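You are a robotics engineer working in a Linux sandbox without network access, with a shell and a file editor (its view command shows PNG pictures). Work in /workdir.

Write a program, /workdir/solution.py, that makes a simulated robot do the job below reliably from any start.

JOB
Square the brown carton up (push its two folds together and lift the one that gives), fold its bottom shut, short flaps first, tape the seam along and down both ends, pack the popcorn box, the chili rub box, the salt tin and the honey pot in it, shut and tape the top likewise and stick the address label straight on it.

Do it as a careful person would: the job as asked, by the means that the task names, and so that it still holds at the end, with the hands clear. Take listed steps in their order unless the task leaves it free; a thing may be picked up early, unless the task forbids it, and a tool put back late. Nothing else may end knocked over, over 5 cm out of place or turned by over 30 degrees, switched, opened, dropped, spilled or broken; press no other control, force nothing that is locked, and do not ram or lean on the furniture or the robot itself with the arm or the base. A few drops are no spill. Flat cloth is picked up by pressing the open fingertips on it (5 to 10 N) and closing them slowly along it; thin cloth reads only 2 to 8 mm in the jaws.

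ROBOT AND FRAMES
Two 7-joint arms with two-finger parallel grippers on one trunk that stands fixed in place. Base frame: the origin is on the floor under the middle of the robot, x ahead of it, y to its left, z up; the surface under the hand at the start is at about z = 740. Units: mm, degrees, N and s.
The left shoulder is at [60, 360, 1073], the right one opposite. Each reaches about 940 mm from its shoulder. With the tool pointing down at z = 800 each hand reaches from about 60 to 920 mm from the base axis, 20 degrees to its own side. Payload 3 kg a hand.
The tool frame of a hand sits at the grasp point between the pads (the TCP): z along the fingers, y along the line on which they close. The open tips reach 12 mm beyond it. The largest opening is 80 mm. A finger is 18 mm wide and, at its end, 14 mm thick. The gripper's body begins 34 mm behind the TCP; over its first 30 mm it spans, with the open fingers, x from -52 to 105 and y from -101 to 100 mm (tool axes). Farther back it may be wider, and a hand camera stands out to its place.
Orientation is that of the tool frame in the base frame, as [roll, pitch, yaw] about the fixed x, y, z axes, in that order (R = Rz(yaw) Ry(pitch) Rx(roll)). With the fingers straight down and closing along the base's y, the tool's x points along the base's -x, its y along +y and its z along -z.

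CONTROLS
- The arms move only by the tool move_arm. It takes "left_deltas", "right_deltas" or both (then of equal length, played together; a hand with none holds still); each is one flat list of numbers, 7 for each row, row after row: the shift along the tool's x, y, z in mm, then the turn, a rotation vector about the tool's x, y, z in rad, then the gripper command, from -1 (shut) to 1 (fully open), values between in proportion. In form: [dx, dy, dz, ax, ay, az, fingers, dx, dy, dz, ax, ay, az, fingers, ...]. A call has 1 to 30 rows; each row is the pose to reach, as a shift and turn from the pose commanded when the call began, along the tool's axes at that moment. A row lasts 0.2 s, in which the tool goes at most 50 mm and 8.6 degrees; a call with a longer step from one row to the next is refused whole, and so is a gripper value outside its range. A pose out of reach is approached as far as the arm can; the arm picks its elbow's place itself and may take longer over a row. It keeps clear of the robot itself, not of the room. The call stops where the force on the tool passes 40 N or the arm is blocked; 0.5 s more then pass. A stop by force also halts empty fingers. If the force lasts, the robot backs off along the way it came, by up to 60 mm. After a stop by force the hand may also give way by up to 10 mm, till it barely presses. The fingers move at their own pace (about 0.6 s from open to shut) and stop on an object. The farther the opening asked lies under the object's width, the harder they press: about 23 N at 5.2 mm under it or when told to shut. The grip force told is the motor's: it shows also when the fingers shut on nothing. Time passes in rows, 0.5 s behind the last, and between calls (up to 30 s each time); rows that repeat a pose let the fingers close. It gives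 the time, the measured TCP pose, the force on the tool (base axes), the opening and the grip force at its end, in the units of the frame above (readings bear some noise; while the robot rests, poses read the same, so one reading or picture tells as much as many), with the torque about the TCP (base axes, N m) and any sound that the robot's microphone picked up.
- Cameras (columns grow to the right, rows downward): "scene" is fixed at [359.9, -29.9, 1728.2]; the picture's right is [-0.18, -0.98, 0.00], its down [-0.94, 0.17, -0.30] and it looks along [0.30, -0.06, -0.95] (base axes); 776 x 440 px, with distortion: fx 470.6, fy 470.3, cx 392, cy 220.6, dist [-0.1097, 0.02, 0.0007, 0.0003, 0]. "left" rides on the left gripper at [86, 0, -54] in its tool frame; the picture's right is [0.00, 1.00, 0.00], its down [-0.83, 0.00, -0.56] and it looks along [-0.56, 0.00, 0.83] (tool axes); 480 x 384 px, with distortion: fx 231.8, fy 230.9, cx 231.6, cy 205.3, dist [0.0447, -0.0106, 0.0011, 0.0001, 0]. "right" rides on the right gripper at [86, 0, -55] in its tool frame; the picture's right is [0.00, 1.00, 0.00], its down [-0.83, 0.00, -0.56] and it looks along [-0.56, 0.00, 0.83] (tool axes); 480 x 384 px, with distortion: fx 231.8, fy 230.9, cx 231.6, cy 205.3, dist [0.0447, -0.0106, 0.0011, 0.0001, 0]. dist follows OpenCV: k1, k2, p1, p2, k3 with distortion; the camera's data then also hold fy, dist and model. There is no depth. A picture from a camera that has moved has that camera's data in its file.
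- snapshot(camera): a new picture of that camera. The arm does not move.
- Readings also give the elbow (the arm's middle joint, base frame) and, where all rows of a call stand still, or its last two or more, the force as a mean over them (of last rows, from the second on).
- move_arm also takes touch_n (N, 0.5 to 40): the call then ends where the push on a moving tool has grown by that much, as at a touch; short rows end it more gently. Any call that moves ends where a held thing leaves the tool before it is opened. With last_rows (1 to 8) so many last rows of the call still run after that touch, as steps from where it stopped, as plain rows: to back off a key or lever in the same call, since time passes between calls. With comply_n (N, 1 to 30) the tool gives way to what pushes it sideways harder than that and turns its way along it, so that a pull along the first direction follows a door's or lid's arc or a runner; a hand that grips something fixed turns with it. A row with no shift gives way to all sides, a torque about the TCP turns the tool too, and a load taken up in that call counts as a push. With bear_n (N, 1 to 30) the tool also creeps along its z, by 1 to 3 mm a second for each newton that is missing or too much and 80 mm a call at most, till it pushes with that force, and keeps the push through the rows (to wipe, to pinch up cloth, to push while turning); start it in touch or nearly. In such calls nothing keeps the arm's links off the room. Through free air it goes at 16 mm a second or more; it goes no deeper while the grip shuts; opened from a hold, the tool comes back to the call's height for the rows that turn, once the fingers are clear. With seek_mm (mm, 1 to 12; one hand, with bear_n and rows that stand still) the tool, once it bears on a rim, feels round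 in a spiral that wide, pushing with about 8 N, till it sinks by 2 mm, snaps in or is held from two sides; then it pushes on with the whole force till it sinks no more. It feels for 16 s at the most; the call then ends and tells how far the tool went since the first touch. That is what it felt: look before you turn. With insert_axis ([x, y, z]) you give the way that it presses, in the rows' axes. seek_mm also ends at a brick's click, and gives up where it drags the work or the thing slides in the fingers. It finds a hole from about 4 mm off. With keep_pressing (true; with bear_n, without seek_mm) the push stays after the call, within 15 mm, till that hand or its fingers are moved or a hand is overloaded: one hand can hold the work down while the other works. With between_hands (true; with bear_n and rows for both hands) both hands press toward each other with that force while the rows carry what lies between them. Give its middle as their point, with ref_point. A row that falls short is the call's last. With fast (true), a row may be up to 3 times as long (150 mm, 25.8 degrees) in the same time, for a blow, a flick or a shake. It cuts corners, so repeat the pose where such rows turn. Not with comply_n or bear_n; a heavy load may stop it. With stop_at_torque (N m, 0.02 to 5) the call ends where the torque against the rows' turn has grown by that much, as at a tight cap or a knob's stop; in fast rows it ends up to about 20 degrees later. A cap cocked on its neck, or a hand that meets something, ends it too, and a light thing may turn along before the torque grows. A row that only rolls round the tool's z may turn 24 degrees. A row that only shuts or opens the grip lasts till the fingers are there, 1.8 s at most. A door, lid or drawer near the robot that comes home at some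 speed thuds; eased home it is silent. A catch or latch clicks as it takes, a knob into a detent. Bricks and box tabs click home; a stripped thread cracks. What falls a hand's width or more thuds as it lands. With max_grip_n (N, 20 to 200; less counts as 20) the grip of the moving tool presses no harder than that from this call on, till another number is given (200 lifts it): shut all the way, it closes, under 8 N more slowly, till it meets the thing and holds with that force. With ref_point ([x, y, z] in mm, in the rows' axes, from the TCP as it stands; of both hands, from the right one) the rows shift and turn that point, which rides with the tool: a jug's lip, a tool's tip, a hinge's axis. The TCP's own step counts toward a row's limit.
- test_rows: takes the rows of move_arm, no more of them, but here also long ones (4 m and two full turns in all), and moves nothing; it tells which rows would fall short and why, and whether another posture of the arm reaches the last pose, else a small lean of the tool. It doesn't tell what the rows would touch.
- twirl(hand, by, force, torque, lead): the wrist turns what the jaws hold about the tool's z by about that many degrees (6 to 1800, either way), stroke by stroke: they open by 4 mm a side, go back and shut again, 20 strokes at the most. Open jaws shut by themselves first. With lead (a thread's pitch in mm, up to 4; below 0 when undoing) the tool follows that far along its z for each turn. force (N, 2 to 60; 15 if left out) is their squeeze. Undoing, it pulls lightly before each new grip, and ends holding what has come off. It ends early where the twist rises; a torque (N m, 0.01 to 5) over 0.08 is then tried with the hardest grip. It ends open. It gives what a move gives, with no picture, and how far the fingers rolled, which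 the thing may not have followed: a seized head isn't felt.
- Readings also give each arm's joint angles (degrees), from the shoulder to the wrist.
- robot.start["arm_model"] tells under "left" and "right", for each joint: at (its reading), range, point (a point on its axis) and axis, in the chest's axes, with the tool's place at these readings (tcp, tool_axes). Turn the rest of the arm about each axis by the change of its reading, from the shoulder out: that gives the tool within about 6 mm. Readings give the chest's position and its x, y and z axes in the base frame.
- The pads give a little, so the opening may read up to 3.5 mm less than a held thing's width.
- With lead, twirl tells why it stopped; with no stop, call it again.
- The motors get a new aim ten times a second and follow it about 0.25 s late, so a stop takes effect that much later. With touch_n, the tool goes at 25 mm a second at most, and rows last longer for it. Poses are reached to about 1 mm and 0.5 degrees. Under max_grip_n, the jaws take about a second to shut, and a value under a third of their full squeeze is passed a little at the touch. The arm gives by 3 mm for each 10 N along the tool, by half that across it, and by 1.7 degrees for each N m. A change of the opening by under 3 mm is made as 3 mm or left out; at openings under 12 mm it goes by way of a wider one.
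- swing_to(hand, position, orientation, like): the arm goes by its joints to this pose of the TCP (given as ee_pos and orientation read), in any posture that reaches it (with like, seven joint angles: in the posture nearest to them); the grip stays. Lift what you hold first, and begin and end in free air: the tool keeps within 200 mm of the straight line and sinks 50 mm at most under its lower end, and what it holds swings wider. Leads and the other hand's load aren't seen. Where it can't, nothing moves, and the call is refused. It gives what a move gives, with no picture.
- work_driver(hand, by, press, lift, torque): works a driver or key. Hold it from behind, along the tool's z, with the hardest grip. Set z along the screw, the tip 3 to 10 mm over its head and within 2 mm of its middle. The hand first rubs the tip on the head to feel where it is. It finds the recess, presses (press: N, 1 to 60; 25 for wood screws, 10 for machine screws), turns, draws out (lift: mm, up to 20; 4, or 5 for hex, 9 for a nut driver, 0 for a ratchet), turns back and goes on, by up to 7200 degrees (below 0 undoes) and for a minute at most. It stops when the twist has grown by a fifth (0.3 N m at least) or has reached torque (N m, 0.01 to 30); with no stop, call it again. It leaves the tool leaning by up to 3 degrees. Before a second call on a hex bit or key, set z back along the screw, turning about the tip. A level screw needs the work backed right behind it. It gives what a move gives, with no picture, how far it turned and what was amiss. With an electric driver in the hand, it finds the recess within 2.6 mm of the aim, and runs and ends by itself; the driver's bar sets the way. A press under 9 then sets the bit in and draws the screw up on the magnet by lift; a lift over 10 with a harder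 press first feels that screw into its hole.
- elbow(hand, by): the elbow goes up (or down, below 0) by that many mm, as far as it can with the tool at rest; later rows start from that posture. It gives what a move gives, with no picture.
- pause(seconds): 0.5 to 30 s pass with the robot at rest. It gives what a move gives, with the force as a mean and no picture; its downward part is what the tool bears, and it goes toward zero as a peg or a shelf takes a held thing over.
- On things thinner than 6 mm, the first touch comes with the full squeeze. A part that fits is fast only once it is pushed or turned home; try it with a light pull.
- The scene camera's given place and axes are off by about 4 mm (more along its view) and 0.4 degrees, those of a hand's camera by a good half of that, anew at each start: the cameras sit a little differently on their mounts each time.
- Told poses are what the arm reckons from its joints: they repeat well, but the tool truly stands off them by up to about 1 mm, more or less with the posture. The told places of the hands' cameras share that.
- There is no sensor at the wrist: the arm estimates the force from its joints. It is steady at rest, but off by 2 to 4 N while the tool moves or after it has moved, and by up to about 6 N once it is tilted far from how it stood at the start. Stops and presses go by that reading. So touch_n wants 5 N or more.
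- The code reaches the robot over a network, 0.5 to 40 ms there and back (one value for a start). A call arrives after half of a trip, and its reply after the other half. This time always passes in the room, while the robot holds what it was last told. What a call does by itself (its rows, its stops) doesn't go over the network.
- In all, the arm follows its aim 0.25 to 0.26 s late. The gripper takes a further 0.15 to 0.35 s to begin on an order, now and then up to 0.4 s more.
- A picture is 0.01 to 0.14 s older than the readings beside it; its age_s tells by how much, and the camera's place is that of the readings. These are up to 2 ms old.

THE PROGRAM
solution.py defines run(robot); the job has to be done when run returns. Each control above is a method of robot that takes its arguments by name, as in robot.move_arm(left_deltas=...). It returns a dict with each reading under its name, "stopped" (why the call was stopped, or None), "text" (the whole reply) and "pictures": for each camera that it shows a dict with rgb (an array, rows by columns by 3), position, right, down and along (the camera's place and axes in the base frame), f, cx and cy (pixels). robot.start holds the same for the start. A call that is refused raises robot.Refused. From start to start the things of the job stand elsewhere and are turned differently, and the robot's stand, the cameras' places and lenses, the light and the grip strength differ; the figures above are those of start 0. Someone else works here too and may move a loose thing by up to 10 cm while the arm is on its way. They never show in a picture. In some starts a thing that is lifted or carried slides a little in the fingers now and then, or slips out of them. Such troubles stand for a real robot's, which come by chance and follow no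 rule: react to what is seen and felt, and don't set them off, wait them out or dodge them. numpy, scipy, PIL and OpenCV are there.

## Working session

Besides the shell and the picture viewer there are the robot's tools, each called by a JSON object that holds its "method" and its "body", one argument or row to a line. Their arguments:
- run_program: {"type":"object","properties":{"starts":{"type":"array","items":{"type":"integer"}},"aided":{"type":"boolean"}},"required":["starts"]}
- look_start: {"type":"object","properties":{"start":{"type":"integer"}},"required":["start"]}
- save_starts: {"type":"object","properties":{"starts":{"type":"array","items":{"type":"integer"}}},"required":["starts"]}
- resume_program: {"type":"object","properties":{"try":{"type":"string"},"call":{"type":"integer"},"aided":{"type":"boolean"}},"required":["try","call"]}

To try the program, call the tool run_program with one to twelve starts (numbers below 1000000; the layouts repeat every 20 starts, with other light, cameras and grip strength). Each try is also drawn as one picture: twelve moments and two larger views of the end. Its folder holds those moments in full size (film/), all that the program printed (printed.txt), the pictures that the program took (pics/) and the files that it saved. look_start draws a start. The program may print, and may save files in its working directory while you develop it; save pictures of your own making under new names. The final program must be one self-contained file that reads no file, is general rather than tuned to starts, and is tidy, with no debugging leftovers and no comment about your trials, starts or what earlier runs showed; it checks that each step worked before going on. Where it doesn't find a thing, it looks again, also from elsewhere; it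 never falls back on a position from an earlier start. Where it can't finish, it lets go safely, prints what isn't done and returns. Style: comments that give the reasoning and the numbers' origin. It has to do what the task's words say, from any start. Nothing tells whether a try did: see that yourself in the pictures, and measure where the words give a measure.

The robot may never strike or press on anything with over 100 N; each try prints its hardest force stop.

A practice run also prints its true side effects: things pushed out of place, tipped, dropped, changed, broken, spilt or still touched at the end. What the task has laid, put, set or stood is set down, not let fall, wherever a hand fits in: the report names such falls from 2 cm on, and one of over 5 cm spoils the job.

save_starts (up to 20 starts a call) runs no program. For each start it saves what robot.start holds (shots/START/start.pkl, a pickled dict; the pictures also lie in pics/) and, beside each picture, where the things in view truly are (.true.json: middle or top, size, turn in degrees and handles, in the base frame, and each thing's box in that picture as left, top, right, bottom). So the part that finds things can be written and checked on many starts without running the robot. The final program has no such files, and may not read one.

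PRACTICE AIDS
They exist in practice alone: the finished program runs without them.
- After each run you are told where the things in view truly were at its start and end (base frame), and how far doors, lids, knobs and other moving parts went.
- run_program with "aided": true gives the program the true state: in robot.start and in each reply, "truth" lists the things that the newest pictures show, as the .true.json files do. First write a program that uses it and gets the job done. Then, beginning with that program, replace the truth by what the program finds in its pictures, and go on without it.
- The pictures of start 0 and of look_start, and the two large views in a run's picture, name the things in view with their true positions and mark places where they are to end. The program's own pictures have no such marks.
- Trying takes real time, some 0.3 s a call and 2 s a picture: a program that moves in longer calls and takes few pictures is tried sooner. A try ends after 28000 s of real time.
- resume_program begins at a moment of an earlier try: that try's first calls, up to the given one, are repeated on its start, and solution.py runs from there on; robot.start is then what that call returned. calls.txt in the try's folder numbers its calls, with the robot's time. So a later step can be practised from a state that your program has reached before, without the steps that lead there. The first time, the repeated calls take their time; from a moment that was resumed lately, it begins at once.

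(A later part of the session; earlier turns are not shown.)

{"method": "resume_program", "body": {
  "try": "031_start14",
  "call": 71,
  "aided": true
}}

```text
start 14: the program ran to its end; ended at 130 s after 26 calls; force stops 6, the hardest at 48 N; side effects: none; picture: runs/032_start14/film.png
truly, at the start (base frame, mm): brown carton middle [629.0, -185.0, 742.0], turned -90.0 degrees; popcorn box middle [700.0, 32.0, 771.0], turned -90.0 degrees; brown carton inside top [581.0, -185.0, 818.0], turned -90.0 degrees; chili rub box middle [700.0, 138.0, 768.0], turned -90.0 degrees; salt tin middle [796.0, 35.0, 772.0], turned -90.0 degrees; honey pot middle [796.0, 135.0, 775.0], turned -90.0 degrees; address label middle [537.0, 60.0, 815.0], turned -90.0 degrees; brown carton back wall middle [629.0, -335.0, 751.0], turned to 178.0 degrees (shut 90.0, open 0.0); brown carton back bottom flap middle [537.0, -335.0, 751.0], turned to 0.0 degrees (shut 90.0, open 0.0); brown carton back top flap middle [720.0, -335.0, 751.0], turned to 0.0 degrees (shut 90.0, open 0.0); brown carton front bottom flap middle [537.0, -185.0, 742.0], turned to 0.0 degrees (shut 90.0, open 0.0); label feeder middle [563.0, 60.0, 777.0], turned -90.0 degrees; brown carton left bottom flap middle [541.0, -150.0, 748.0], turned to 0.0 degrees (shut 90.0, open 0.0); brown carton left wall middle [629.0, -150.0, 748.0], turned to 2.0 degrees (shut 90.0, open 0.0); brown carton front top flap middle [720.0, -185.0, 742.0], turned to 0.0 degrees (shut 90.0, open 0.0); red tape gun middle [659.0, -559.0, 769.0], turned 0.0 degrees
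truly, at the end (base frame, mm): brown carton middle [612.0, -268.0, 869.0], turned -1.0 degrees; popcorn box middle [700.0, 32.0, 771.0], turned -90.0 degrees; brown carton inside top [613.0, -191.0, 916.0], turned -1.0 degrees; chili rub box middle [700.0, 138.0, 768.0], turned -90.0 degrees; salt tin middle [796.0, 35.0, 772.0], turned -90.0 degrees; honey pot middle [796.0, 135.0, 775.0], turned -90.0 degrees; address label middle [537.0, 60.0, 815.0], turned -90.0 degrees; brown carton front bottom flap middle [612.0, -267.0, 960.0], turned to 1.1 degrees (shut 90.0, open 0.0); brown carton back bottom flap middle [615.0, -115.0, 960.0], turned to 1.2 degrees (shut 90.0, open 0.0); brown carton back wall middle [615.0, -114.0, 869.0], turned to 90.3 degrees (shut 90.0, open 0.0); brown carton left bottom flap middle [536.0, -190.0, 934.0], turned to 65.6 degrees (shut 90.0, open 0.0); brown carton right bottom flap middle [689.0, -192.0, 931.0], turned to 70.5 degrees (shut 90.0, open 0.0); brown carton left wall middle [502.0, -189.0, 869.0], turned to 89.7 degrees (shut 90.0, open 0.0); brown carton right wall middle [725.0, -192.0, 869.0], turned to 89.7 degrees (shut 90.0, open 0.0); brown carton front top flap middle [612.0, -267.0, 778.0], turned to 1.4 degrees (shut 90.0, open 0.0); brown carton back top flap middle [615.0, -114.0, 778.0], turned to 0.5 degrees (shut 90.0, open 0.0)
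truly, parts that move: brown carton back wall turns from 90 (shut) to 0 (open) degrees: 178 at the start, 89.6 to 178 on the way, 90.3 at the end; brown carton back bottom flap turns from 90 (shut) to 0 (open) degrees: 0 at the start, 0 to 7 on the way, 1.2 at the end; brown carton back top flap turns from 90 (shut) to 0 (open) degrees: 0 at the start, -0.3 to 0.7 on the way, 0.5 at the end; brown carton front bottom flap turns from 90 (shut) to 0 (open) degrees: 0 at the start, -0.1 to 6.2 on the way, 1.1 at the end; brown carton left bottom flap turns from 90 (shut) to 0 (open) degrees: 0 at the start, 0 to 127 on the way, 65.6 at the end; brown carton left wall turns from 90 (shut) to 0 (open) degrees: 2 at the start, 2 to 90.4 on the way, 89.7 at the end; brown carton front top flap turns from 90 (shut) to 0 (open) degrees: 0 at the start, 0 to 1.6 on the way, 1.4 at the end; brown carton right bottom flap turns from 90 (shut) to 0 (open) degrees: -0.3 at the start, -0.3 to 136.2 on the way, 70.5 at the end
', [16, 26, 21, 106, 45, 35, -92], 'qR', [-34, 11, 31, 124, 42, 58, -120])
10,55 L [-0.5, 9.8, -0.1] R [-1.8, -10.2, -0.4] [607.0, -266.0, 869.0] 0.0 90 
    {'front b': 6, 'back b': 7, 'back wall': 90, 'left b': 66, 'right b': 71, 'left wall': 90, 'front t': 0, 'back t': 1, 'left t': 0}
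STOP stopped in row 4 (right hand): the force on the tool passed its limit at 44 N (the readings are from after the stop); the commanded pose is now the me
28,47 L [0.3, 2.1, -0.3] R [-0.4, -1.7, -0.3] [610.0, -267.0, 869.0] 0.0 90 
    {'back b': 7, 'front b': 6, 'back wall': 90, 'right b': 70, 'left b': 66, 'left wall': 90, 'back t': 0, 'front t': 1, 'right t': 0}
STOP stopped in row 6 (right hand): the force on the tool passed its limit at 46 N (the readings are from after the stop); the commanded pose is now the me
42,35 L [1.3, 0.9, 0.0] R [-0.2, -4.5, -1.2] [611.0, -267.0, 869.0] 0.0 90 
    {'back b': 7, 'front b': 6, 'back wall': 90, 'right b': 70, 'left b': 66, 'left wall': 90, 'back t': 0, 'front t': 1, 'right t': 0}
STOP stopped in row 6 (right hand): the force on the tool passed its limit at 46 N (the readings are from after the stop); the commanded pose is now the me
50,24 L [1.0, 1.4, 0.5] R [-2.0, -5.5, 1.5] [611.0, -267.0, 869.0] -1.0 90 
    {'front b': 6, 'back b': 7, 'back wall': 90, 'right b': 70, 'left b': 66, 'left wall': 90, 'back t': 0, 'front t': 2, 'right t': 0}
STOP stopped in row 6 (right hand): the force on the tool passed its limit at 45 N (the readings are from after the stop); the commanded pose is now the me
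52,17 L [1.2, 1.8, -1.3] R [0.3, -6.1, -0.4] [611.0, -268.0, 869.0] -1.0 90 
    {'front b': 6, 'back b': 7, 'back wall': 90, 'right b': 70, 'left b': 66, 'left wall': 90, 'back t': 0, 'front t': 2, 'right t': 0}
STOP stopped in row 6 (right hand): the force on the tool passed its limit at 46 N (the readings are from after the stop); the commanded pose is now the me
52,12 L [0.4, 2.3, -0.2] R [-1.2, -6.8, -1.8] [612.0, -268.0, 869.0] -1.0 90 
    {'front b': 6, 'back b': 7, 'back wall': 90, 'right b': 70, 'left b': 66, 'left wall': 90, 'back t': 0, 'front t': 1, 'right t': 0}
STOP stopped in row 5 (right hand): the force on the tool passed its limit at 48 N (the readings are from after the stop); the commanded pose is now the me
rel L [-0.2, -1.4, -0.7] R [-0.5, 0.9, -1.9] [612.0, -268.0, 869.0] -1.0 90 C left wall:89.7
{'front b': 1, 'back b': 1, 'back wall': 90, 'left b': 66, 'right b': 70, 'left wall': 90, 'front t': 1, 'back t': 0}
```

```bash
cd /workdir; ls; echo ----; cat lib0.py
```

```text
__pycache__
kin.py
lib0.py
mont.py
pics
runs
search.py
sheet.py
shots
solution.py
start0
steps.py
t_ik.py
t_ik2.py
t_ik3.py
tab.py
v
vis0.py
----
import numpy as np, json, pickle
from scipy.spatial.transform import Rotation as Rot, Slerp
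from PIL import Image
def unit(v):
    v=np.asarray(v,float); return v/np.linalg.norm(v)
def frame(z,x=None,y=None):
    z=unit(z)
    if x is not None:
        x=np.asarray(x,float); x=unit(x-z*(x@z)); y=np.cross(z,x)
    else:
        y=np.asarray(y,float); y=unit(y-z*(y@z)); x=np.cross(y,z)
    return np.column_stack([x,y,z])
DOWN=frame([0,0,-1],x=[-1,0,0])
def rz(a): return Rot.from_euler('z',a,degrees=True).as_matrix()
def rax(ax,a): return Rot.from_rotvec(unit(ax)*np.radians(a)).as_matrix()
class Bot:
    def __init__(s,robot):
        s.r=robot; s.last=robot.start; s.cmd={}; s.g={}
        for h in('left','right'):
            s.cmd[h]=s.meas(h); s.g[h]=s.last[h+'_width']/40-1
            s.g[h]=float(np.clip(s.g[h],-1,1))
    def meas(s,h):
        return np.array(s.last[h+'_ee_pos'],float),Rot.from_euler('xyz',s.last[h+'_orientation'],degrees=True).as_matrix()
    def line(s,a,b,n):
        sl=Slerp([0,1],Rot.from_matrix([a[1],b[1]]))
        return [(a[0]+(b[0]-a[0])*t,sl(t).as_matrix()) for t in np.linspace(0,1,n+1)[1:]]
    def steps(s,a,b,v,w):
        return max(1,int(np.ceil(max(np.linalg.norm(b[0]-a[0])/v,np.degrees(Rot.from_matrix(a[1].T@b[1]).magnitude())/w))))
    def play(s,paths,grip=None,**kw):
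        n=max(len(p) for p in paths.values())
        import kin
        Q={h:np.array(s.last[h+'_joint angles']) for h in('left','right')}; w=(999,0,0,0)
        for k in list(range(0,n,2))+[n-1]:
            for h,P in paths.items(): Q[h],_=kin.ik(h,*P[min(k,len(P)-1)],Q[h],it=4)
            w=min(w,kin.clear(Q['left'],Q['right'])+(k,))
        if w[0]<20: print(f'CLEAR {w[0]:.0f} L{w[1]} R{w[2]} row {w[3]}/{n}')
        for k in range(0,n,30):
            args={}
            for h,P in paths.items():
                P=P+[P[-1]]*(n-len(P)); p0,R0=s.cmd[h]; rows=[]
                if grip and h in grip: s.g[h]=grip[h]
                for p,R in P[k:k+30]:
                    rows+=list(R0.T@(p-p0))+list(Rot.from_matrix(R0.T@R).as_rotvec())+[s.g[h]]
                args[h+'_deltas']=[float(x) for x in rows]; s.cmd[h]=P[k:k+30][-1]
            s.last=s.r.move_arm(**args,**kw)
            short=[l for l in s.last['text'].split('\n') if 'out of reach' in l]
            if short and not s.last['stopped']: s.last['stopped']=short[0]
            if s.last['stopped']:
                print('STOP',s.last['stopped'][:150])
                for h in paths: s.cmd[h]=s.meas(h)
                break
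        return s.last
    def go(s,left=None,right=None,v=45,w=8,grip=None,**kw):
        T={h:(np.array(t[0],float),t[1]) for h,t in(('left',left),('right',right)) if t is not None}
        n=max(s.steps(s.cmd[h],t,v,w) for h,t in T.items())
        return s.play({h:s.line(s.cmd[h],t,n) for h,t in T.items()},grip,**kw)
    def snap(s,cam,name=None):
        r=s.r.snapshot(camera=cam); p=r['pictures'][cam]
        if name:
            Image.fromarray(p['rgb']).save(name+'.png'); pickle.dump((p,r.get('truth')),open(name+'.pkl','wb'))
        return r
    def lookpose(s,eye,at,up):
        """tool pose that puts the camera at eye looking at at; picture's down ~ up arg"""
        al=unit(np.array(at,float)-eye); dn=np.array(up,float); dn=unit(dn-al*(dn@al)); rt=np.cross(dn,al)
        Ct=np.column_stack([[0,1,0],[-0.8269,0,-0.5624],[-0.5624,0,0.8269]])
        R=np.column_stack([rt,dn,al])@Ct.T
        R=Rot.from_matrix(R).as_matrix()
        return np.array(eye,float)-R@np.array([86,0,-55.]),R
def _grip(s,h,g,n=4,**kw):
    return s.play({h:[s.cmd[h]]*n},{h:g},**kw)
Bot.grip=_grip
def st(r,h): return f"{h[0]} p={r[h+'_ee_pos']} o={r[h+'_orientation']} F={r[h+'_force']} T={r[h+'_ft_torque']} w={r[h+'_width']}"
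def tr(r,keys=None):
    out=[]
    for t in r.get('truth') or []:
        n=t['name'].replace('brown carton','C')
        if keys and not any(k in n for k in keys): continue
        out.append(f"{n}:{t['now']:.1f}" if 'now' in t else f"{n}@{t.get('centre',t.get('top'))} y{t.get('yaw')} t{t.get('tilt')}")
    return '; '.join(out)
Z=np.array([0,0,1.])
def cs(a): return np.cos(np.radians(a))
def sn(a): return np.sin(np.radians(a))
def hd(a): return np.array([cs(a),sn(a),0.])
def at(point,R,feat): return np.asarray(point,float)-R@np.asarray(feat,float),R
def rep(b,tag,keys=('left wall',),name=None,cam='scene'):
    r=b.snap(cam,name); T={t['name']:t for t in r['truth']}; b.T=T
    c=T.get('brown carton',{}); i=T.get('brown carton inside',{})
    print(tag,'L',b.last['left_force'],'R',b.last['right_force'],c.get('centre'),c.get('yaw'),c.get('tilt'),tr(r,keys) if keys else "")
    return T
def _via(s,keys,n=3,grip=None,**kw):
    """keys: dict hand-> list of poses; equal length"""
    P={h:[] for h in keys}; cur={h:s.cmd[h] for h in keys}
    for i in range(len(next(iter(keys.values())))):
        m=max([n]+[s.steps(cur[h],keys[h][i],45,8) for h in keys])
        for h in keys: P[h]+=s.line(cur[h],keys[h][i],m); cur[h]=keys[h][i]
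    return s.play(P,grip,**kw)
Bot.via=_via
def squeeze_pose(c,n_out,half,m,lean=40):
    """hand on wall at c+n_out*half; m = in-wall direction the tool points along"""
    R=frame(cs(lean)*m-sn(lean)*n_out,x=n_out); return at(c+n_out*half,R,[-9,0,12])
def ang(T): return {k.replace('brown carton ','').replace(' flap','').replace('bottom','b').replace('top','t'):round(v['now']) for k,v in T.items() if 'now' in v}
def q(b): return 'qL',[round(x) for x in b.last['left_joint angles']],'qR',[round(x) for x in b.last['right_joint angles']]
def theta(T):
    for k in('left wall','right wall'):
        if 'brown carton '+k in T: return T['brown carton '+k]['now']
    return 180-T['brown carton back wall']['now']
X=np.array([1.,0,0]);Y=np.array([0,1.,0])
def box(T):
    """centre, yaw of u, from any visible walls (standing carton)"""
    if 'brown carton' in T:
        f=T['brown carton']; yaw=f['yaw']; th=theta(T); c=np.array(f['centre'])
        w=[T[k] for k in('brown carton left wall','brown carton right wall','brown carton back wall') if k in T][0]
        s=np.sign(np.cross(hd(yaw),np.array(w['centre'])-c)[2]); return c+77*hd(yaw+s*th),yaw
    W=[np.array(T['brown carton '+k]['centre']) for k in('left wall','right wall') if 'brown carton '+k in T]
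    d=W[1]-W[0]; return (W[0]+W[1])/2,np.degrees(np.arctan2(d[1],d[0]))
```

```bash
cd /workdir; cat steps.py; echo -----; cat solution.py; echo ----; cat runs/031_start14/solution.py; ls runs
```

```text
from lib0 import *
def park(b):
    b.go(left=([550,250,1100],DOWN),right=([610,-577,900],DOWN)); b.go(right=([610,-577,769],DOWN),v=25); b.grip("right",-1,6); b.go(right=([610,-577,780],DOWN),v=25); b.go(right=([590,-720,780],DOWN),v=25); b.go(right=([590,-720,769],DOWN),v=10); b.grip("right",1,5); b.go(right=([590,-720,900],DOWN))
def drag(b,A1,yaw1):
    T=rep(b,'start'); c=np.array(T['brown carton']['centre']); yaw=T['brown carton']['yaw']; c[2]=740
    R=rz(yaw+90)@DOWN; p=c+hd(yaw)*75
    b.go(right=(p+Z*60,R),grip={'right':1})
    b.go(right=(p+Z*20,R),v=8)
    p=A1+hd(yaw1)*185; R=rz(yaw1+90)@DOWN
    b.go(right=(p+Z*20,R),v=6,w=1.5); b.go(right=(p+Z*120,R))
def square(b):
    T=rep(b,'dragged'); c=np.array(T['brown carton']['centre']); yaw=T['brown carton']['yaw']; c[2]=740
    u=hd(yaw); A=c-110*u
    def L(du,lean=0,h=0,th=10):
        du+=min(0,70*cs(th)/sn(th)-26.5)
        R=frame(sn(lean)*u-cs(lean)*Z,x=-u); return at(A+u*(du-1)+Z*(1.5+18*sn(lean)+h),R,[-9,0,12])
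    def R1(th,du,h=0):
        return at(A+u*(221+150*cs(th)+du)+Z*(2+150*(sn(th)-sn(2))+h),frame(-Z,x=-u),[9,0,12])
    def R2(th,du,lean=12,h=0):
        R=frame(-sn(lean)*u-cs(lean)*Z,y=-u)
        top=7+150*sn(th); low=top-80*sn(lean)
        return at(A+u*(221+150*cs(th)+du+min(10,max(0,-(top-low)*cs(th)/sn(th))))+Z*(low+h),R,[0,-40,12])
    b.go(left=L(-15,h=120),right=R1(2,15,120),grip={'left':0.25,'right':0.25})
    b.go(left=L(-15),right=R1(2,15),v=25)
    F=lambda: (np.array(b.last['right_force'])-b.last['left_force'])@u/2
    f0=F(); e0=2
    for i in range(12):
        e0+=2; b.go(left=L(e0),right=R1(2,-e0),v=5); print(e0,round(F()-f0,1),end='; ')
        if F()-f0>25: break
    ths=[5,10,20,30,40,47]; e=np.array([15,14,9,5,3,2])*e0/15
    b.via({'left':[L(x) for x in e],'right':[R1(t,-x,-3) for t,x in zip(ths,e)]}); rep(b,'open')
    b.via({'left':[L(0)]*4,'right':[R1(30,0),R1(15,4),R1(10,20),R1(10,20,70)]},2); rep(b,'rel')
    b.go(left=L(0,15),right=R2(12,15,h=50),grip={'right':1}); b.go(right=R2(12,15),v=15)
    ts=np.linspace(12,92,22)
    b.via({'left':[L(2,15,0,t) for t in ts],'right':[R2(t,-2,12,1) for t in ts]},1)
    b.go(right=R2(92,-2,12,-8),v=2); rep(b,'press')
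    b.go(left=L(-15,15,10,92),v=8); b.go(left=L(-60,15,120,92)); b.go(left=L(-200,15,250,92))
    b.via({'right':[R2(t,-2,12,-8) for t in np.linspace(92,130,14)]},1); rep(b,'max')
    b.via({'right':[R2(t,0,12,h) for t,h in((125,-6),(115,-6),(105,-4),(95,0),(85,6),(75,15))]},2); b.go(right=R2(75,30,12,80)); rep(b,'rel',name='rel')
def stand(b,goal,a=65):
    T=rep(b,'lying'); yaw=T['brown carton']['yaw']; u=hd(yaw); t=hd(yaw+90); th=theta(T)
    s=u*cs(th)+Z*sn(th); c=np.array(T['brown carton']['centre'])+75*s
    edge=c+110*u-125*t
    R0=frame(sn(a)*t-cs(a)*s,x=-t-s); g=edge+t*16
    b.go(right=(g-R0[:,2]*70+Z*40,R0),grip={'right':0}); b.go(right=(g-R0[:,2]*45,R0)); b.go(right=(g,R0),v=12); print(q(b))
    b.grip('right',-1,6); rep(b,'pinched',name='p0'); print(st(b.last,'right'))
    Rend=frame(Z,y=-u); Rs=frame(-t,y=-u)
    ks=[]
    for k in np.linspace(0,1,16)[1:]:
        Q=rax(-u,90*k); Rc=Q@rax(t,0)
        low=75*sn(th)*cs(90*k)+3*cs(90*k)+129*sn(90*k)
        ck=c+(np.array([620,-280,0])-c)*k; ck[2]=740+low+1
        ks.append((ck+Q@(g-c),Q@R0))
    b.via({'right':ks[:8]},1); rep(b,'45',('wall','right b'),name='p1')
    b.via({'right':ks[8:]},1); T=rep(b,'90',name='p2'); print(ang(T),q(b))
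    c1=ck; p1,R1=ks[-1]; ks=[]
    for k in np.linspace(0,1,21)[1:]:
        Q=rz((-180-yaw)*k); ks.append((c1+(goal-c1)*[k,k,0]+Q@(p1-c1),Q@R1))
    b.via({'right':ks},1); T=rep(b,'yawed',name='p3'); print(ang(T),q(b))
-----
import sys; sys.path.insert(0,'/workdir')
from steps import *
def run(robot):
    b=Bot(robot)
    T=rep(b,'s'); c,yaw=box(T); c[2]=922; u=hd(yaw); n=hd(yaw-90)
    b.go(left=([500,150,1100],DOWN))
    R=frame(-Z,x=-u); p=c+n*77+Z*60
    b.go(right=(p+Z*90,R),grip={'right':0}); b.go(right=(p,R),v=15); b.grip('right',-1,5); print(q(b))
    goal=np.array([605,-190,922.]); ks=[]
    for k in np.linspace(0,1,16)[1:]:
        Q=rz(-yaw*k); ks.append((c+(goal-c)*k+Q@(p-c),Q@R))
    b.via({'right':ks},1); b.grip('right',0,3); p,R=b.cmd['right']; b.go(right=(p+Z*60,R)); T=rep(b,'yawed'); print(ang(T),box(T))
    c,yaw=box(T); c[2]=922; u=hd(yaw); n=hd(yaw+90)
    def P(xi,ze,lean=40):
        return {h:at(c+s*n*(77-xi)+Z*ze,frame(-s*n*sn(lean)-cs(lean)*Z,x=s*n),[-9,0,12]) for h,s in(('left',1),('right',-1))}
    b.go(**P(-50,120),grip={'left':1,'right':1}); b.go(**P(-20,55),v=25); print(q(b))
    for xi,ze in((10,55),(28,47),(42,35),(50,24),(52,17),(52,12)):
        b.go(**P(xi,ze),v=5); T=rep(b,f'{xi},{ze}',(),name=f'f{ze}'); print('   ',ang(T))
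    b.go(**P(30,40),v=8); b.go(**P(-60,110),v=20); T=rep(b,'rel',name='rel'); print(ang(T))
----
import sys; sys.path.insert(0,'/workdir')
from steps import *
def run(robot):
    b=Bot(robot)
    X=np.array([1.,0,0]);Y=np.array([0,1.,0])
    T=rep(b,'s'); f=np.array(T['brown carton']['centre']); yaw=T['brown carton']['yaw']; th=theta(T)
    c=f+75*hd(yaw+th); p1,R1=b.cmd['right']; ks=[]; goal=np.array([600,-270,0])
    for k in np.linspace(0,1,9)[1:]:
        Q=rz((-90-yaw)*k); ks.append((c+(goal-c)*[k,k,0]+Q@(p1-c),Q@R1))
    b.via({'right':ks},1); b.grip('right',0.3,3); p,R=b.cmd['right']; b.go(right=(p-R[:,2]*70,R))
    T=rep(b,'free'); f=np.array(T['brown carton']['centre']); yaw=T['brown carton']['yaw']; th=theta(T); c=f+75*hd(yaw+th); c[2]=918; u=hd(yaw)
    def P(xi,ze,lean=35):
        out={}
        for h,s in(('left',-1),('right',1)):
            R=frame(-s*u*sn(lean)-cs(lean)*Z,x=-X); k=np.sign(R[:,1]@(-s*u))
            out[h]=at(c+s*u*(109-xi)+Z*ze,R,[0,k*40,12])
        return out
    b.go(right=P(-50,130)['right'],grip={'right':1}); b.go(**P(-50,130),grip={'left':1,'right':1}); b.go(**P(-25,40),v=25)
    for xi,ze in((5,38),(25,28),(32,12),(32,0),(29,-12),(24,-24)):
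        b.go(**P(xi,ze),v=6); T=rep(b,f'{xi},{ze}',(),name=f'f{ze}'); print('   ',ang(T))
    b.go(**P(20,20),v=8); b.go(**P(-30,110),v=20); T=rep(b,'rel',name='rel'); print(ang(T))
    robot.pause(seconds=20); T=rep(b,'rel'); print(ang(T))
002_start1
003_start14
004_start14
005_start14
006_start14
007_start14
008_start14
009_start14
010_start14
011_start14
012_start14
013_start14
014_start14
015_start14
016_start14
017_start14
018_start14
019_start14
020_start14
021_start14
022_start14
023_start14
024_start14
025_start14
026_start14
027_start14
028_start14
029_start14
030_start14
031_start14
032_start14
```

View /workdir/start0/pics/000_scene.png

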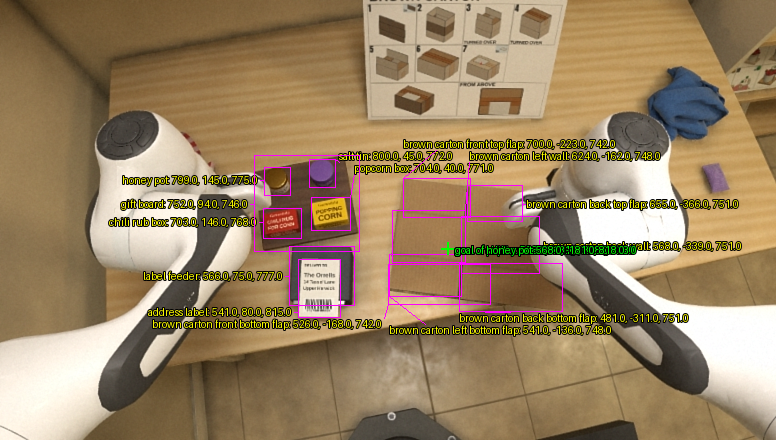

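```bash
cd /workdir; ls runs/032_start14 runs/032_start14/film; cat runs/032_start14/calls.txt | tail -40; cat runs/032_start14/printed.txt; ls v; cat kin.py; cat vis0.py
```

```text
runs/032_start14:
calls.txt
f12.pkl
f12.png
f17.pkl
f17.png
f24.pkl
f24.png
f35.pkl
f35.png
f47.pkl
f47.png
f55.pkl
f55.png
film
film.png
pics
printed.txt
rel.pkl
rel.png
solution.py

runs/032_start14/film:
00_72s.png
01_82s.png
02_88s.png
03_95s.png
04_100s.png
05_108s.png
06_117s.png
07_117s.png
08_121s.png
09_125s.png
10_127s.png
11_130s.png
58 84.2 s snapshot
59 85.7 s move_arm
60 85.8 s snapshot
61 87.1 s move_arm
62 87.1 s snapshot
63 88.3 s move_arm
64 88.3 s snapshot
65 89.6 s move_arm
66 89.7 s snapshot
67 91.0 s move_arm
68 91.0 s snapshot
69 93.0 s move_arm
70 94.9 s move_arm
71 94.9 s snapshot
72 95.0 s snapshot
73 97.5 s move_arm
74 100.4 s move_arm
75 102.2 s move_arm
76 104.1 s move_arm
77 107.7 s move_arm
78 109.2 s move_arm
79 110.1 s move_arm
80 110.2 s snapshot
81 113.6 s move_arm
82 115.5 s move_arm
83 117.2 s move_arm
84 117.3 s snapshot
85 118.9 s move_arm
86 119.0 s snapshot
87 120.8 s move_arm
88 120.9 s snapshot
89 122.8 s move_arm
90 122.8 s snapshot
91 124.7 s move_arm
92 124.7 s snapshot
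93 126.6 s move_arm
94 126.6 s snapshot
95 128.3 s move_arm
96 129.8 s move_arm
97 129.8 s snapshot
s L [0.1, -2.0, -1.7] R [0.0, -1.1, -1.0] [517.0, -269.0, 869.0] -89.0 90 C left wall:87.4
('qL', [10, -12, 15, 127, 4, 64, 23], 'qR', [-28, -9, 39, 141, 8, 46, 94])
yawed L [0.2, -0.2, 0.3] R [-2.9, -0.5, -0.5] [602.0, -267.0, 869.0] 0.0 90 C left wall:87.3
{'front b': 0, 'left b': 66, 'right b': 71, 'back b': 0, 'left wall': 87, 'back wall': 93, 'front t': 0, 'left t': 0, 'right t': 0} (array([ 605.6271967 , -190.08547963,  869.        ]), 0.0)
('qL', [16, 26, 21, 106, 45, 35, -92], 'qR', [-34, 11, 31, 124, 42, 58, -120])
10,55 L [-0.5, 9.8, -0.1] R [-1.8, -10.2, -0.4] [607.0, -266.0, 869.0] 0.0 90 
    {'front b': 6, 'back b': 7, 'back wall': 90, 'left b': 66, 'right b': 71, 'left wall': 90, 'front t': 0, 'back t': 1, 'left t': 0}
STOP stopped in row 4 (right hand): the force on the tool passed its limit at 44 N (the readings are from after the stop); the commanded pose is now the me
28,47 L [0.3, 2.1, -0.3] R [-0.4, -1.7, -0.3] [610.0, -267.0, 869.0] 0.0 90 
    {'back b': 7, 'front b': 6, 'back wall': 90, 'right b': 70, 'left b': 66, 'left wall': 90, 'back t': 0, 'front t': 1, 'right t': 0}
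STOP stopped in row 6 (right hand): the force on the tool passed its limit at 46 N (the readings are from after the stop); the commanded pose is now the me
42,35 L [1.3, 0.9, 0.0] R [-0.2, -4.5, -1.2] [611.0, -267.0, 869.0] 0.0 90 
    {'back b': 7, 'front b': 6, 'back wall': 90, 'right b': 70, 'left b': 66, 'left wall': 90, 'back t': 0, 'front t': 1, 'right t': 0}
STOP stopped in row 6 (right hand): the force on the tool passed its limit at 46 N (the readings are from after the stop); the commanded pose is now the me
50,24 L [1.0, 1.4, 0.5] R [-2.0, -5.5, 1.5] [611.0, -267.0, 869.0] -1.0 90 
    {'front b': 6, 'back b': 7, 'back wall': 90, 'right b': 70, 'left b': 66, 'left wall': 90, 'back t': 0, 'front t': 2, 'right t': 0}
STOP stopped in row 6 (right hand): the force on the tool passed its limit at 45 N (the readings are from after the stop); the commanded pose is now the me
52,17 L [1.2, 1.8, -1.3] R [0.3, -6.1, -0.4] [611.0, -268.0, 869.0] -1.0 90 
    {'front b': 6, 'back b': 7, 'back wall': 90, 'right b': 70, 'left b': 66, 'left wall': 90, 'back t': 0, 'front t': 2, 'right t': 0}
STOP stopped in row 6 (right hand): the force on the tool passed its limit at 46 N (the readings are from after the stop); the commanded pose is now the me
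52,12 L [0.4, 2.3, -0.2] R [-1.2, -6.8, -1.8] [612.0, -268.0, 869.0] -1.0 90 
    {'front b': 6, 'back b': 7, 'back wall': 90, 'right b': 70, 'left b': 66, 'left wall': 90, 'back t': 0, 'front t': 1, 'right t': 0}
STOP stopped in row 5 (right hand): the force on the tool passed its limit at 48 N (the readings are from after the stop); the commanded pose is now the me
rel L [-0.2, -1.4, -0.7] R [-0.5, 0.9, -1.9] [612.0, -268.0, 869.0] -1.0 90 C left wall:89.7
{'front b': 1, 'back b': 1, 'back wall': 90, 'left b': 66, 'right b': 70, 'left wall': 90, 'front t': 1, 'back t': 0}
m1.png
m2.png
s0.png
s1.png
s2.png
s3.png
sheet0.png
sheet12.png
sheet18.png
sheet6.png
import numpy as np, pickle
from scipy.spatial.transform import Rotation as Rot
M=pickle.load(open('/workdir/shots/14/start.pkl','rb'))['arm_model']; CH=np.array([0,0,1073.])
for m in M.values():
    for k in('axis','point','at','range','tcp','tool_axes'): m[k]=np.array(m[k],float)
    m['axis']/=np.linalg.norm(m['axis'],axis=1)[:,None]
    m['K']=np.array([[[0,-a[2],a[1]],[a[2],0,-a[0]],[-a[1],a[0],0]] for a in m['axis']]); m['K2']=m['K']@m['K']
I3=np.eye(3)
def fk(h,q,full=False):
    m=M[h]; R=I3; t=np.zeros(3); pts=[]; ax=[]
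    a=np.radians(q-m['at']); Rs=I3+np.sin(a)[:,None,None]*m['K']+(1-np.cos(a))[:,None,None]*m['K2']
    for i in range(7):
        p=m['point'][i]; w=R@p+t; pts.append(w); ax.append(R@m['axis'][i])
        R=R@Rs[i]; t=w-R@p
    P=R@m['tcp']+t+CH; Q=R@m['tool_axes'].T
    return (P,Q,np.array(pts)+CH,np.array(ax)) if full else (P,Q)
def rv(R):
    v=np.array([R[2,1]-R[1,2],R[0,2]-R[2,0],R[1,0]-R[0,1]])/2; s=np.linalg.norm(v); c=(np.trace(R)-1)/2
    return v*(np.arctan2(s,c)/s) if s>1e-9 else v
def ik(h,p,R,q0=None,it=60,k=0.15):
    m=M[h]; lo,hi=m['range'].T; q=np.array(m['at'] if q0 is None else q0,float); mid=(lo+hi)/2; half=(hi-lo)/2
    for i in range(it):
        P,Q,pts,ax=fk(h,q,True); e=np.r_[p-P,200*rv(R@Q.T)]; n=np.linalg.norm(e)
        J=np.vstack([np.cross(ax,P-pts).T,200*ax.T]); Ji=J.T@np.linalg.inv(J@J.T+100*np.eye(6))
        g=-k*((q-mid)/half)**5 if i<it-6 else np.zeros(7)
        dq=Ji@(e*min(1,80/(n+1e-9)))+(np.eye(7)-Ji@J)@g
        q=np.clip(q+np.degrees(dq),lo,hi)
    return q,n
def margin(h,q):
    lo,hi=M[h]['range'].T; return np.minimum(q-lo,hi-q).min()
def _hand():
    S=[]
    for y in(-78,-52,-26,0,26,52,78):
        for z in(-60,-84): S.append([0,y,z,31])
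    for y in(-47,47): S+= [[0,y,2,12],[0,y,-18,15]]
    S+=[[-38,0,-58,18],[-38,0,-76,18],[92,0,-67,24],[66,0,-80,12],[45,0,-95,14]]
    S+=[[0,0,z,r] for z,r in((-125,48),(-160,50),(-200,50),(-245,50))]
    return np.array(S,float)
HAND=_hand()
def spheres(h,q):
    P,Q,pts,ax=fk(h,q,True); S=[np.c_[P+HAND[:,:3]@Q.T,HAND[:,3]]]
    sh,el=pts[1],pts[3]
    a5=ax[4]; n=np.cross(ax[4],ax[5]); t=((pts[5]-pts[4])@np.cross(ax[5],n))/(a5@np.cross(ax[5],n)); wr=pts[4]+t*a5
    for a,b,r in((sh,el,70),(el,wr,62)):
        S.append(np.c_[np.linspace(a,b,9),np.full(9,r)])
    S.append(np.c_[[wr+ax[5]*60,wr-ax[5]*60,wr+ax[5]*60+(el-wr)*.25,wr-ax[5]*60+(el-wr)*.25],np.full(4,45)])
    return np.vstack(S)
def clear(ql,qr):
    A,B=spheres('left',ql),spheres('right',qr); D=np.linalg.norm(A[:,None,:3]-B[None,:,:3],axis=2)-A[:,None,3]-B[None,:,3]
    i,j=np.unravel_index(D.argmin(),D.shape); return D[i,j],i,j
import numpy as np, cv2, pickle, json
from PIL import Image
def project(p,P):
    P=np.asarray(P,float); d=P-np.asarray(p['position']); z=d@np.asarray(p['along']); x=d@np.asarray(p['right'])/z; y=d@np.asarray(p['down'])/z
    k1,k2,p1,p2,k3=p['dist']; r=x*x+y*y; k=1+r*(k1+r*(k2+r*k3))
    u=x*k+2*p1*x*y+p2*(r+2*x*x); v=y*k+p1*(r+2*y*y)+2*p2*x*y
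    out=np.stack([p['f']*u+p['cx'],p['fy']*v+p['cy']],-1); out[(z<=0)|(r>2.5)]=-1000
    return out
def ray(p,uv):
    K=np.array([[p['f'],0,p['cx']],[0,p['fy'],p['cy']],[0,0,1]])
    q=cv2.undistortPoints(np.asarray(uv,float).reshape(-1,1,2),K,np.asarray(p['dist'],float)).reshape(-1,2)
    return q[:,:1]*p['right']+q[:,1:]*p['down']+p['along']
def ortho(p,o,a,b,na,nb,s=1.0,grid=0):
    """image col along a, row along b, origin o at top-left, s mm per px"""
    i,j=np.meshgrid(np.arange(int(na/s)),np.arange(int(nb/s)))
    P=np.asarray(o,float)+i[...,None]*s*np.asarray(a,float)+j[...,None]*s*np.asarray(b,float)
    uv=project(p,P).astype(np.float32)
    im=cv2.remap(p['rgb'],uv[...,0],uv[...,1],cv2.INTER_CUBIC)
    if grid:
        for g in range(0,int(na),grid):
            for h in range(0,int(nb),grid):
                cv2.circle(im,(int(g/s),int(h/s)),1,(0,255,255),-1)
    return im
def loadpic(png):
    p=json.load(open(png[:-4]+'.json')); p={k:(np.array(v) if isinstance(v,list) else v) for k,v in p.items()}; p['rgb']=np.array(Image.open(png).convert('RGB')); return p
```

View /workdir/runs/032_start14/film.png

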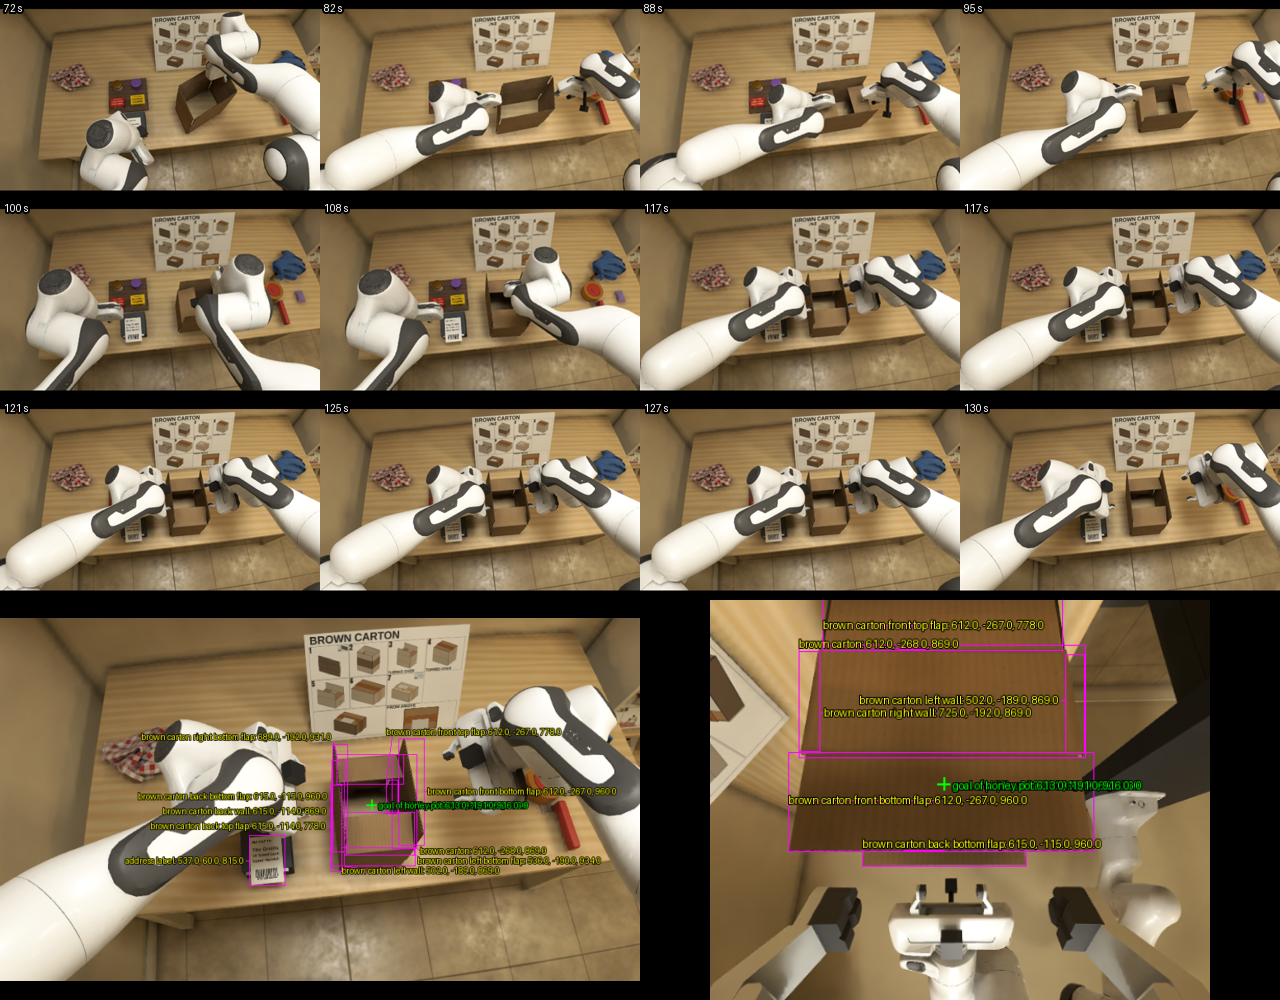

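```bash
cd /workdir; ls runs/00*/ | head -120
```

```text
runs/002_start1/:
pics

runs/003_start14/:
a_gun0.pkl
a_gun0.png
a_gun1.pkl
a_gun1.png
a_gun2.pkl
a_gun2.png
a_gun3.pkl
a_gun3.png
a_gun4.pkl
a_gun4.png
a_lab0.pkl
a_lab0.png
a_lab1.pkl
a_lab1.png
a_lab2.pkl
a_lab2.png
a_scene.pkl
a_scene.png
a_sign0.pkl
a_sign0.png
a_sign1.pkl
a_sign1.png
a_sign2.pkl
a_sign2.png
a_sign3.pkl
a_sign3.png
calls.txt
film
film.png
pics
printed.txt
solution.py

runs/004_start14/:
b_gun0.pkl
b_gun0.png
b_gun1.pkl
b_gun1.png
b_gun2.pkl
b_gun2.png
b_gun3.pkl
b_gun3.png
b_gun4.pkl
b_gun4.png
b_held0.pkl
b_held0.png
b_held1.pkl
b_held1.png
b_scene.pkl
b_scene.png
calls.txt
film
film.png
pics
printed.txt
solution.py

runs/005_start14/:
c0.pkl
c0.png
c1.pkl
c1.png
c_d12.pkl
c_d12.png
c_d16.pkl
c_d16.png
c_d4.pkl
c_d4.png
c_d8.pkl
c_d8.png
calls.txt
film
film.png
pics
printed.txt
solution.py

runs/006_start14/:
c_t15.pkl
c_t15.png
c_t25.pkl
c_t25.png
c_t40.pkl
c_t40.png
c_t8.pkl
c_t8.png
calls.txt
film
film.png
pics
printed.txt
solution.py

runs/007_start14/:
calls.txt
film
film.png
l0.pkl
l0.png
l1.pkl
l1.png
pics
printed.txt
r0.pkl
r0.png
r1.pkl
r1.png
solution.py

runs/008_start14/:
calls.txt
film
film.png
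pics
printed.txt
solution.py
```

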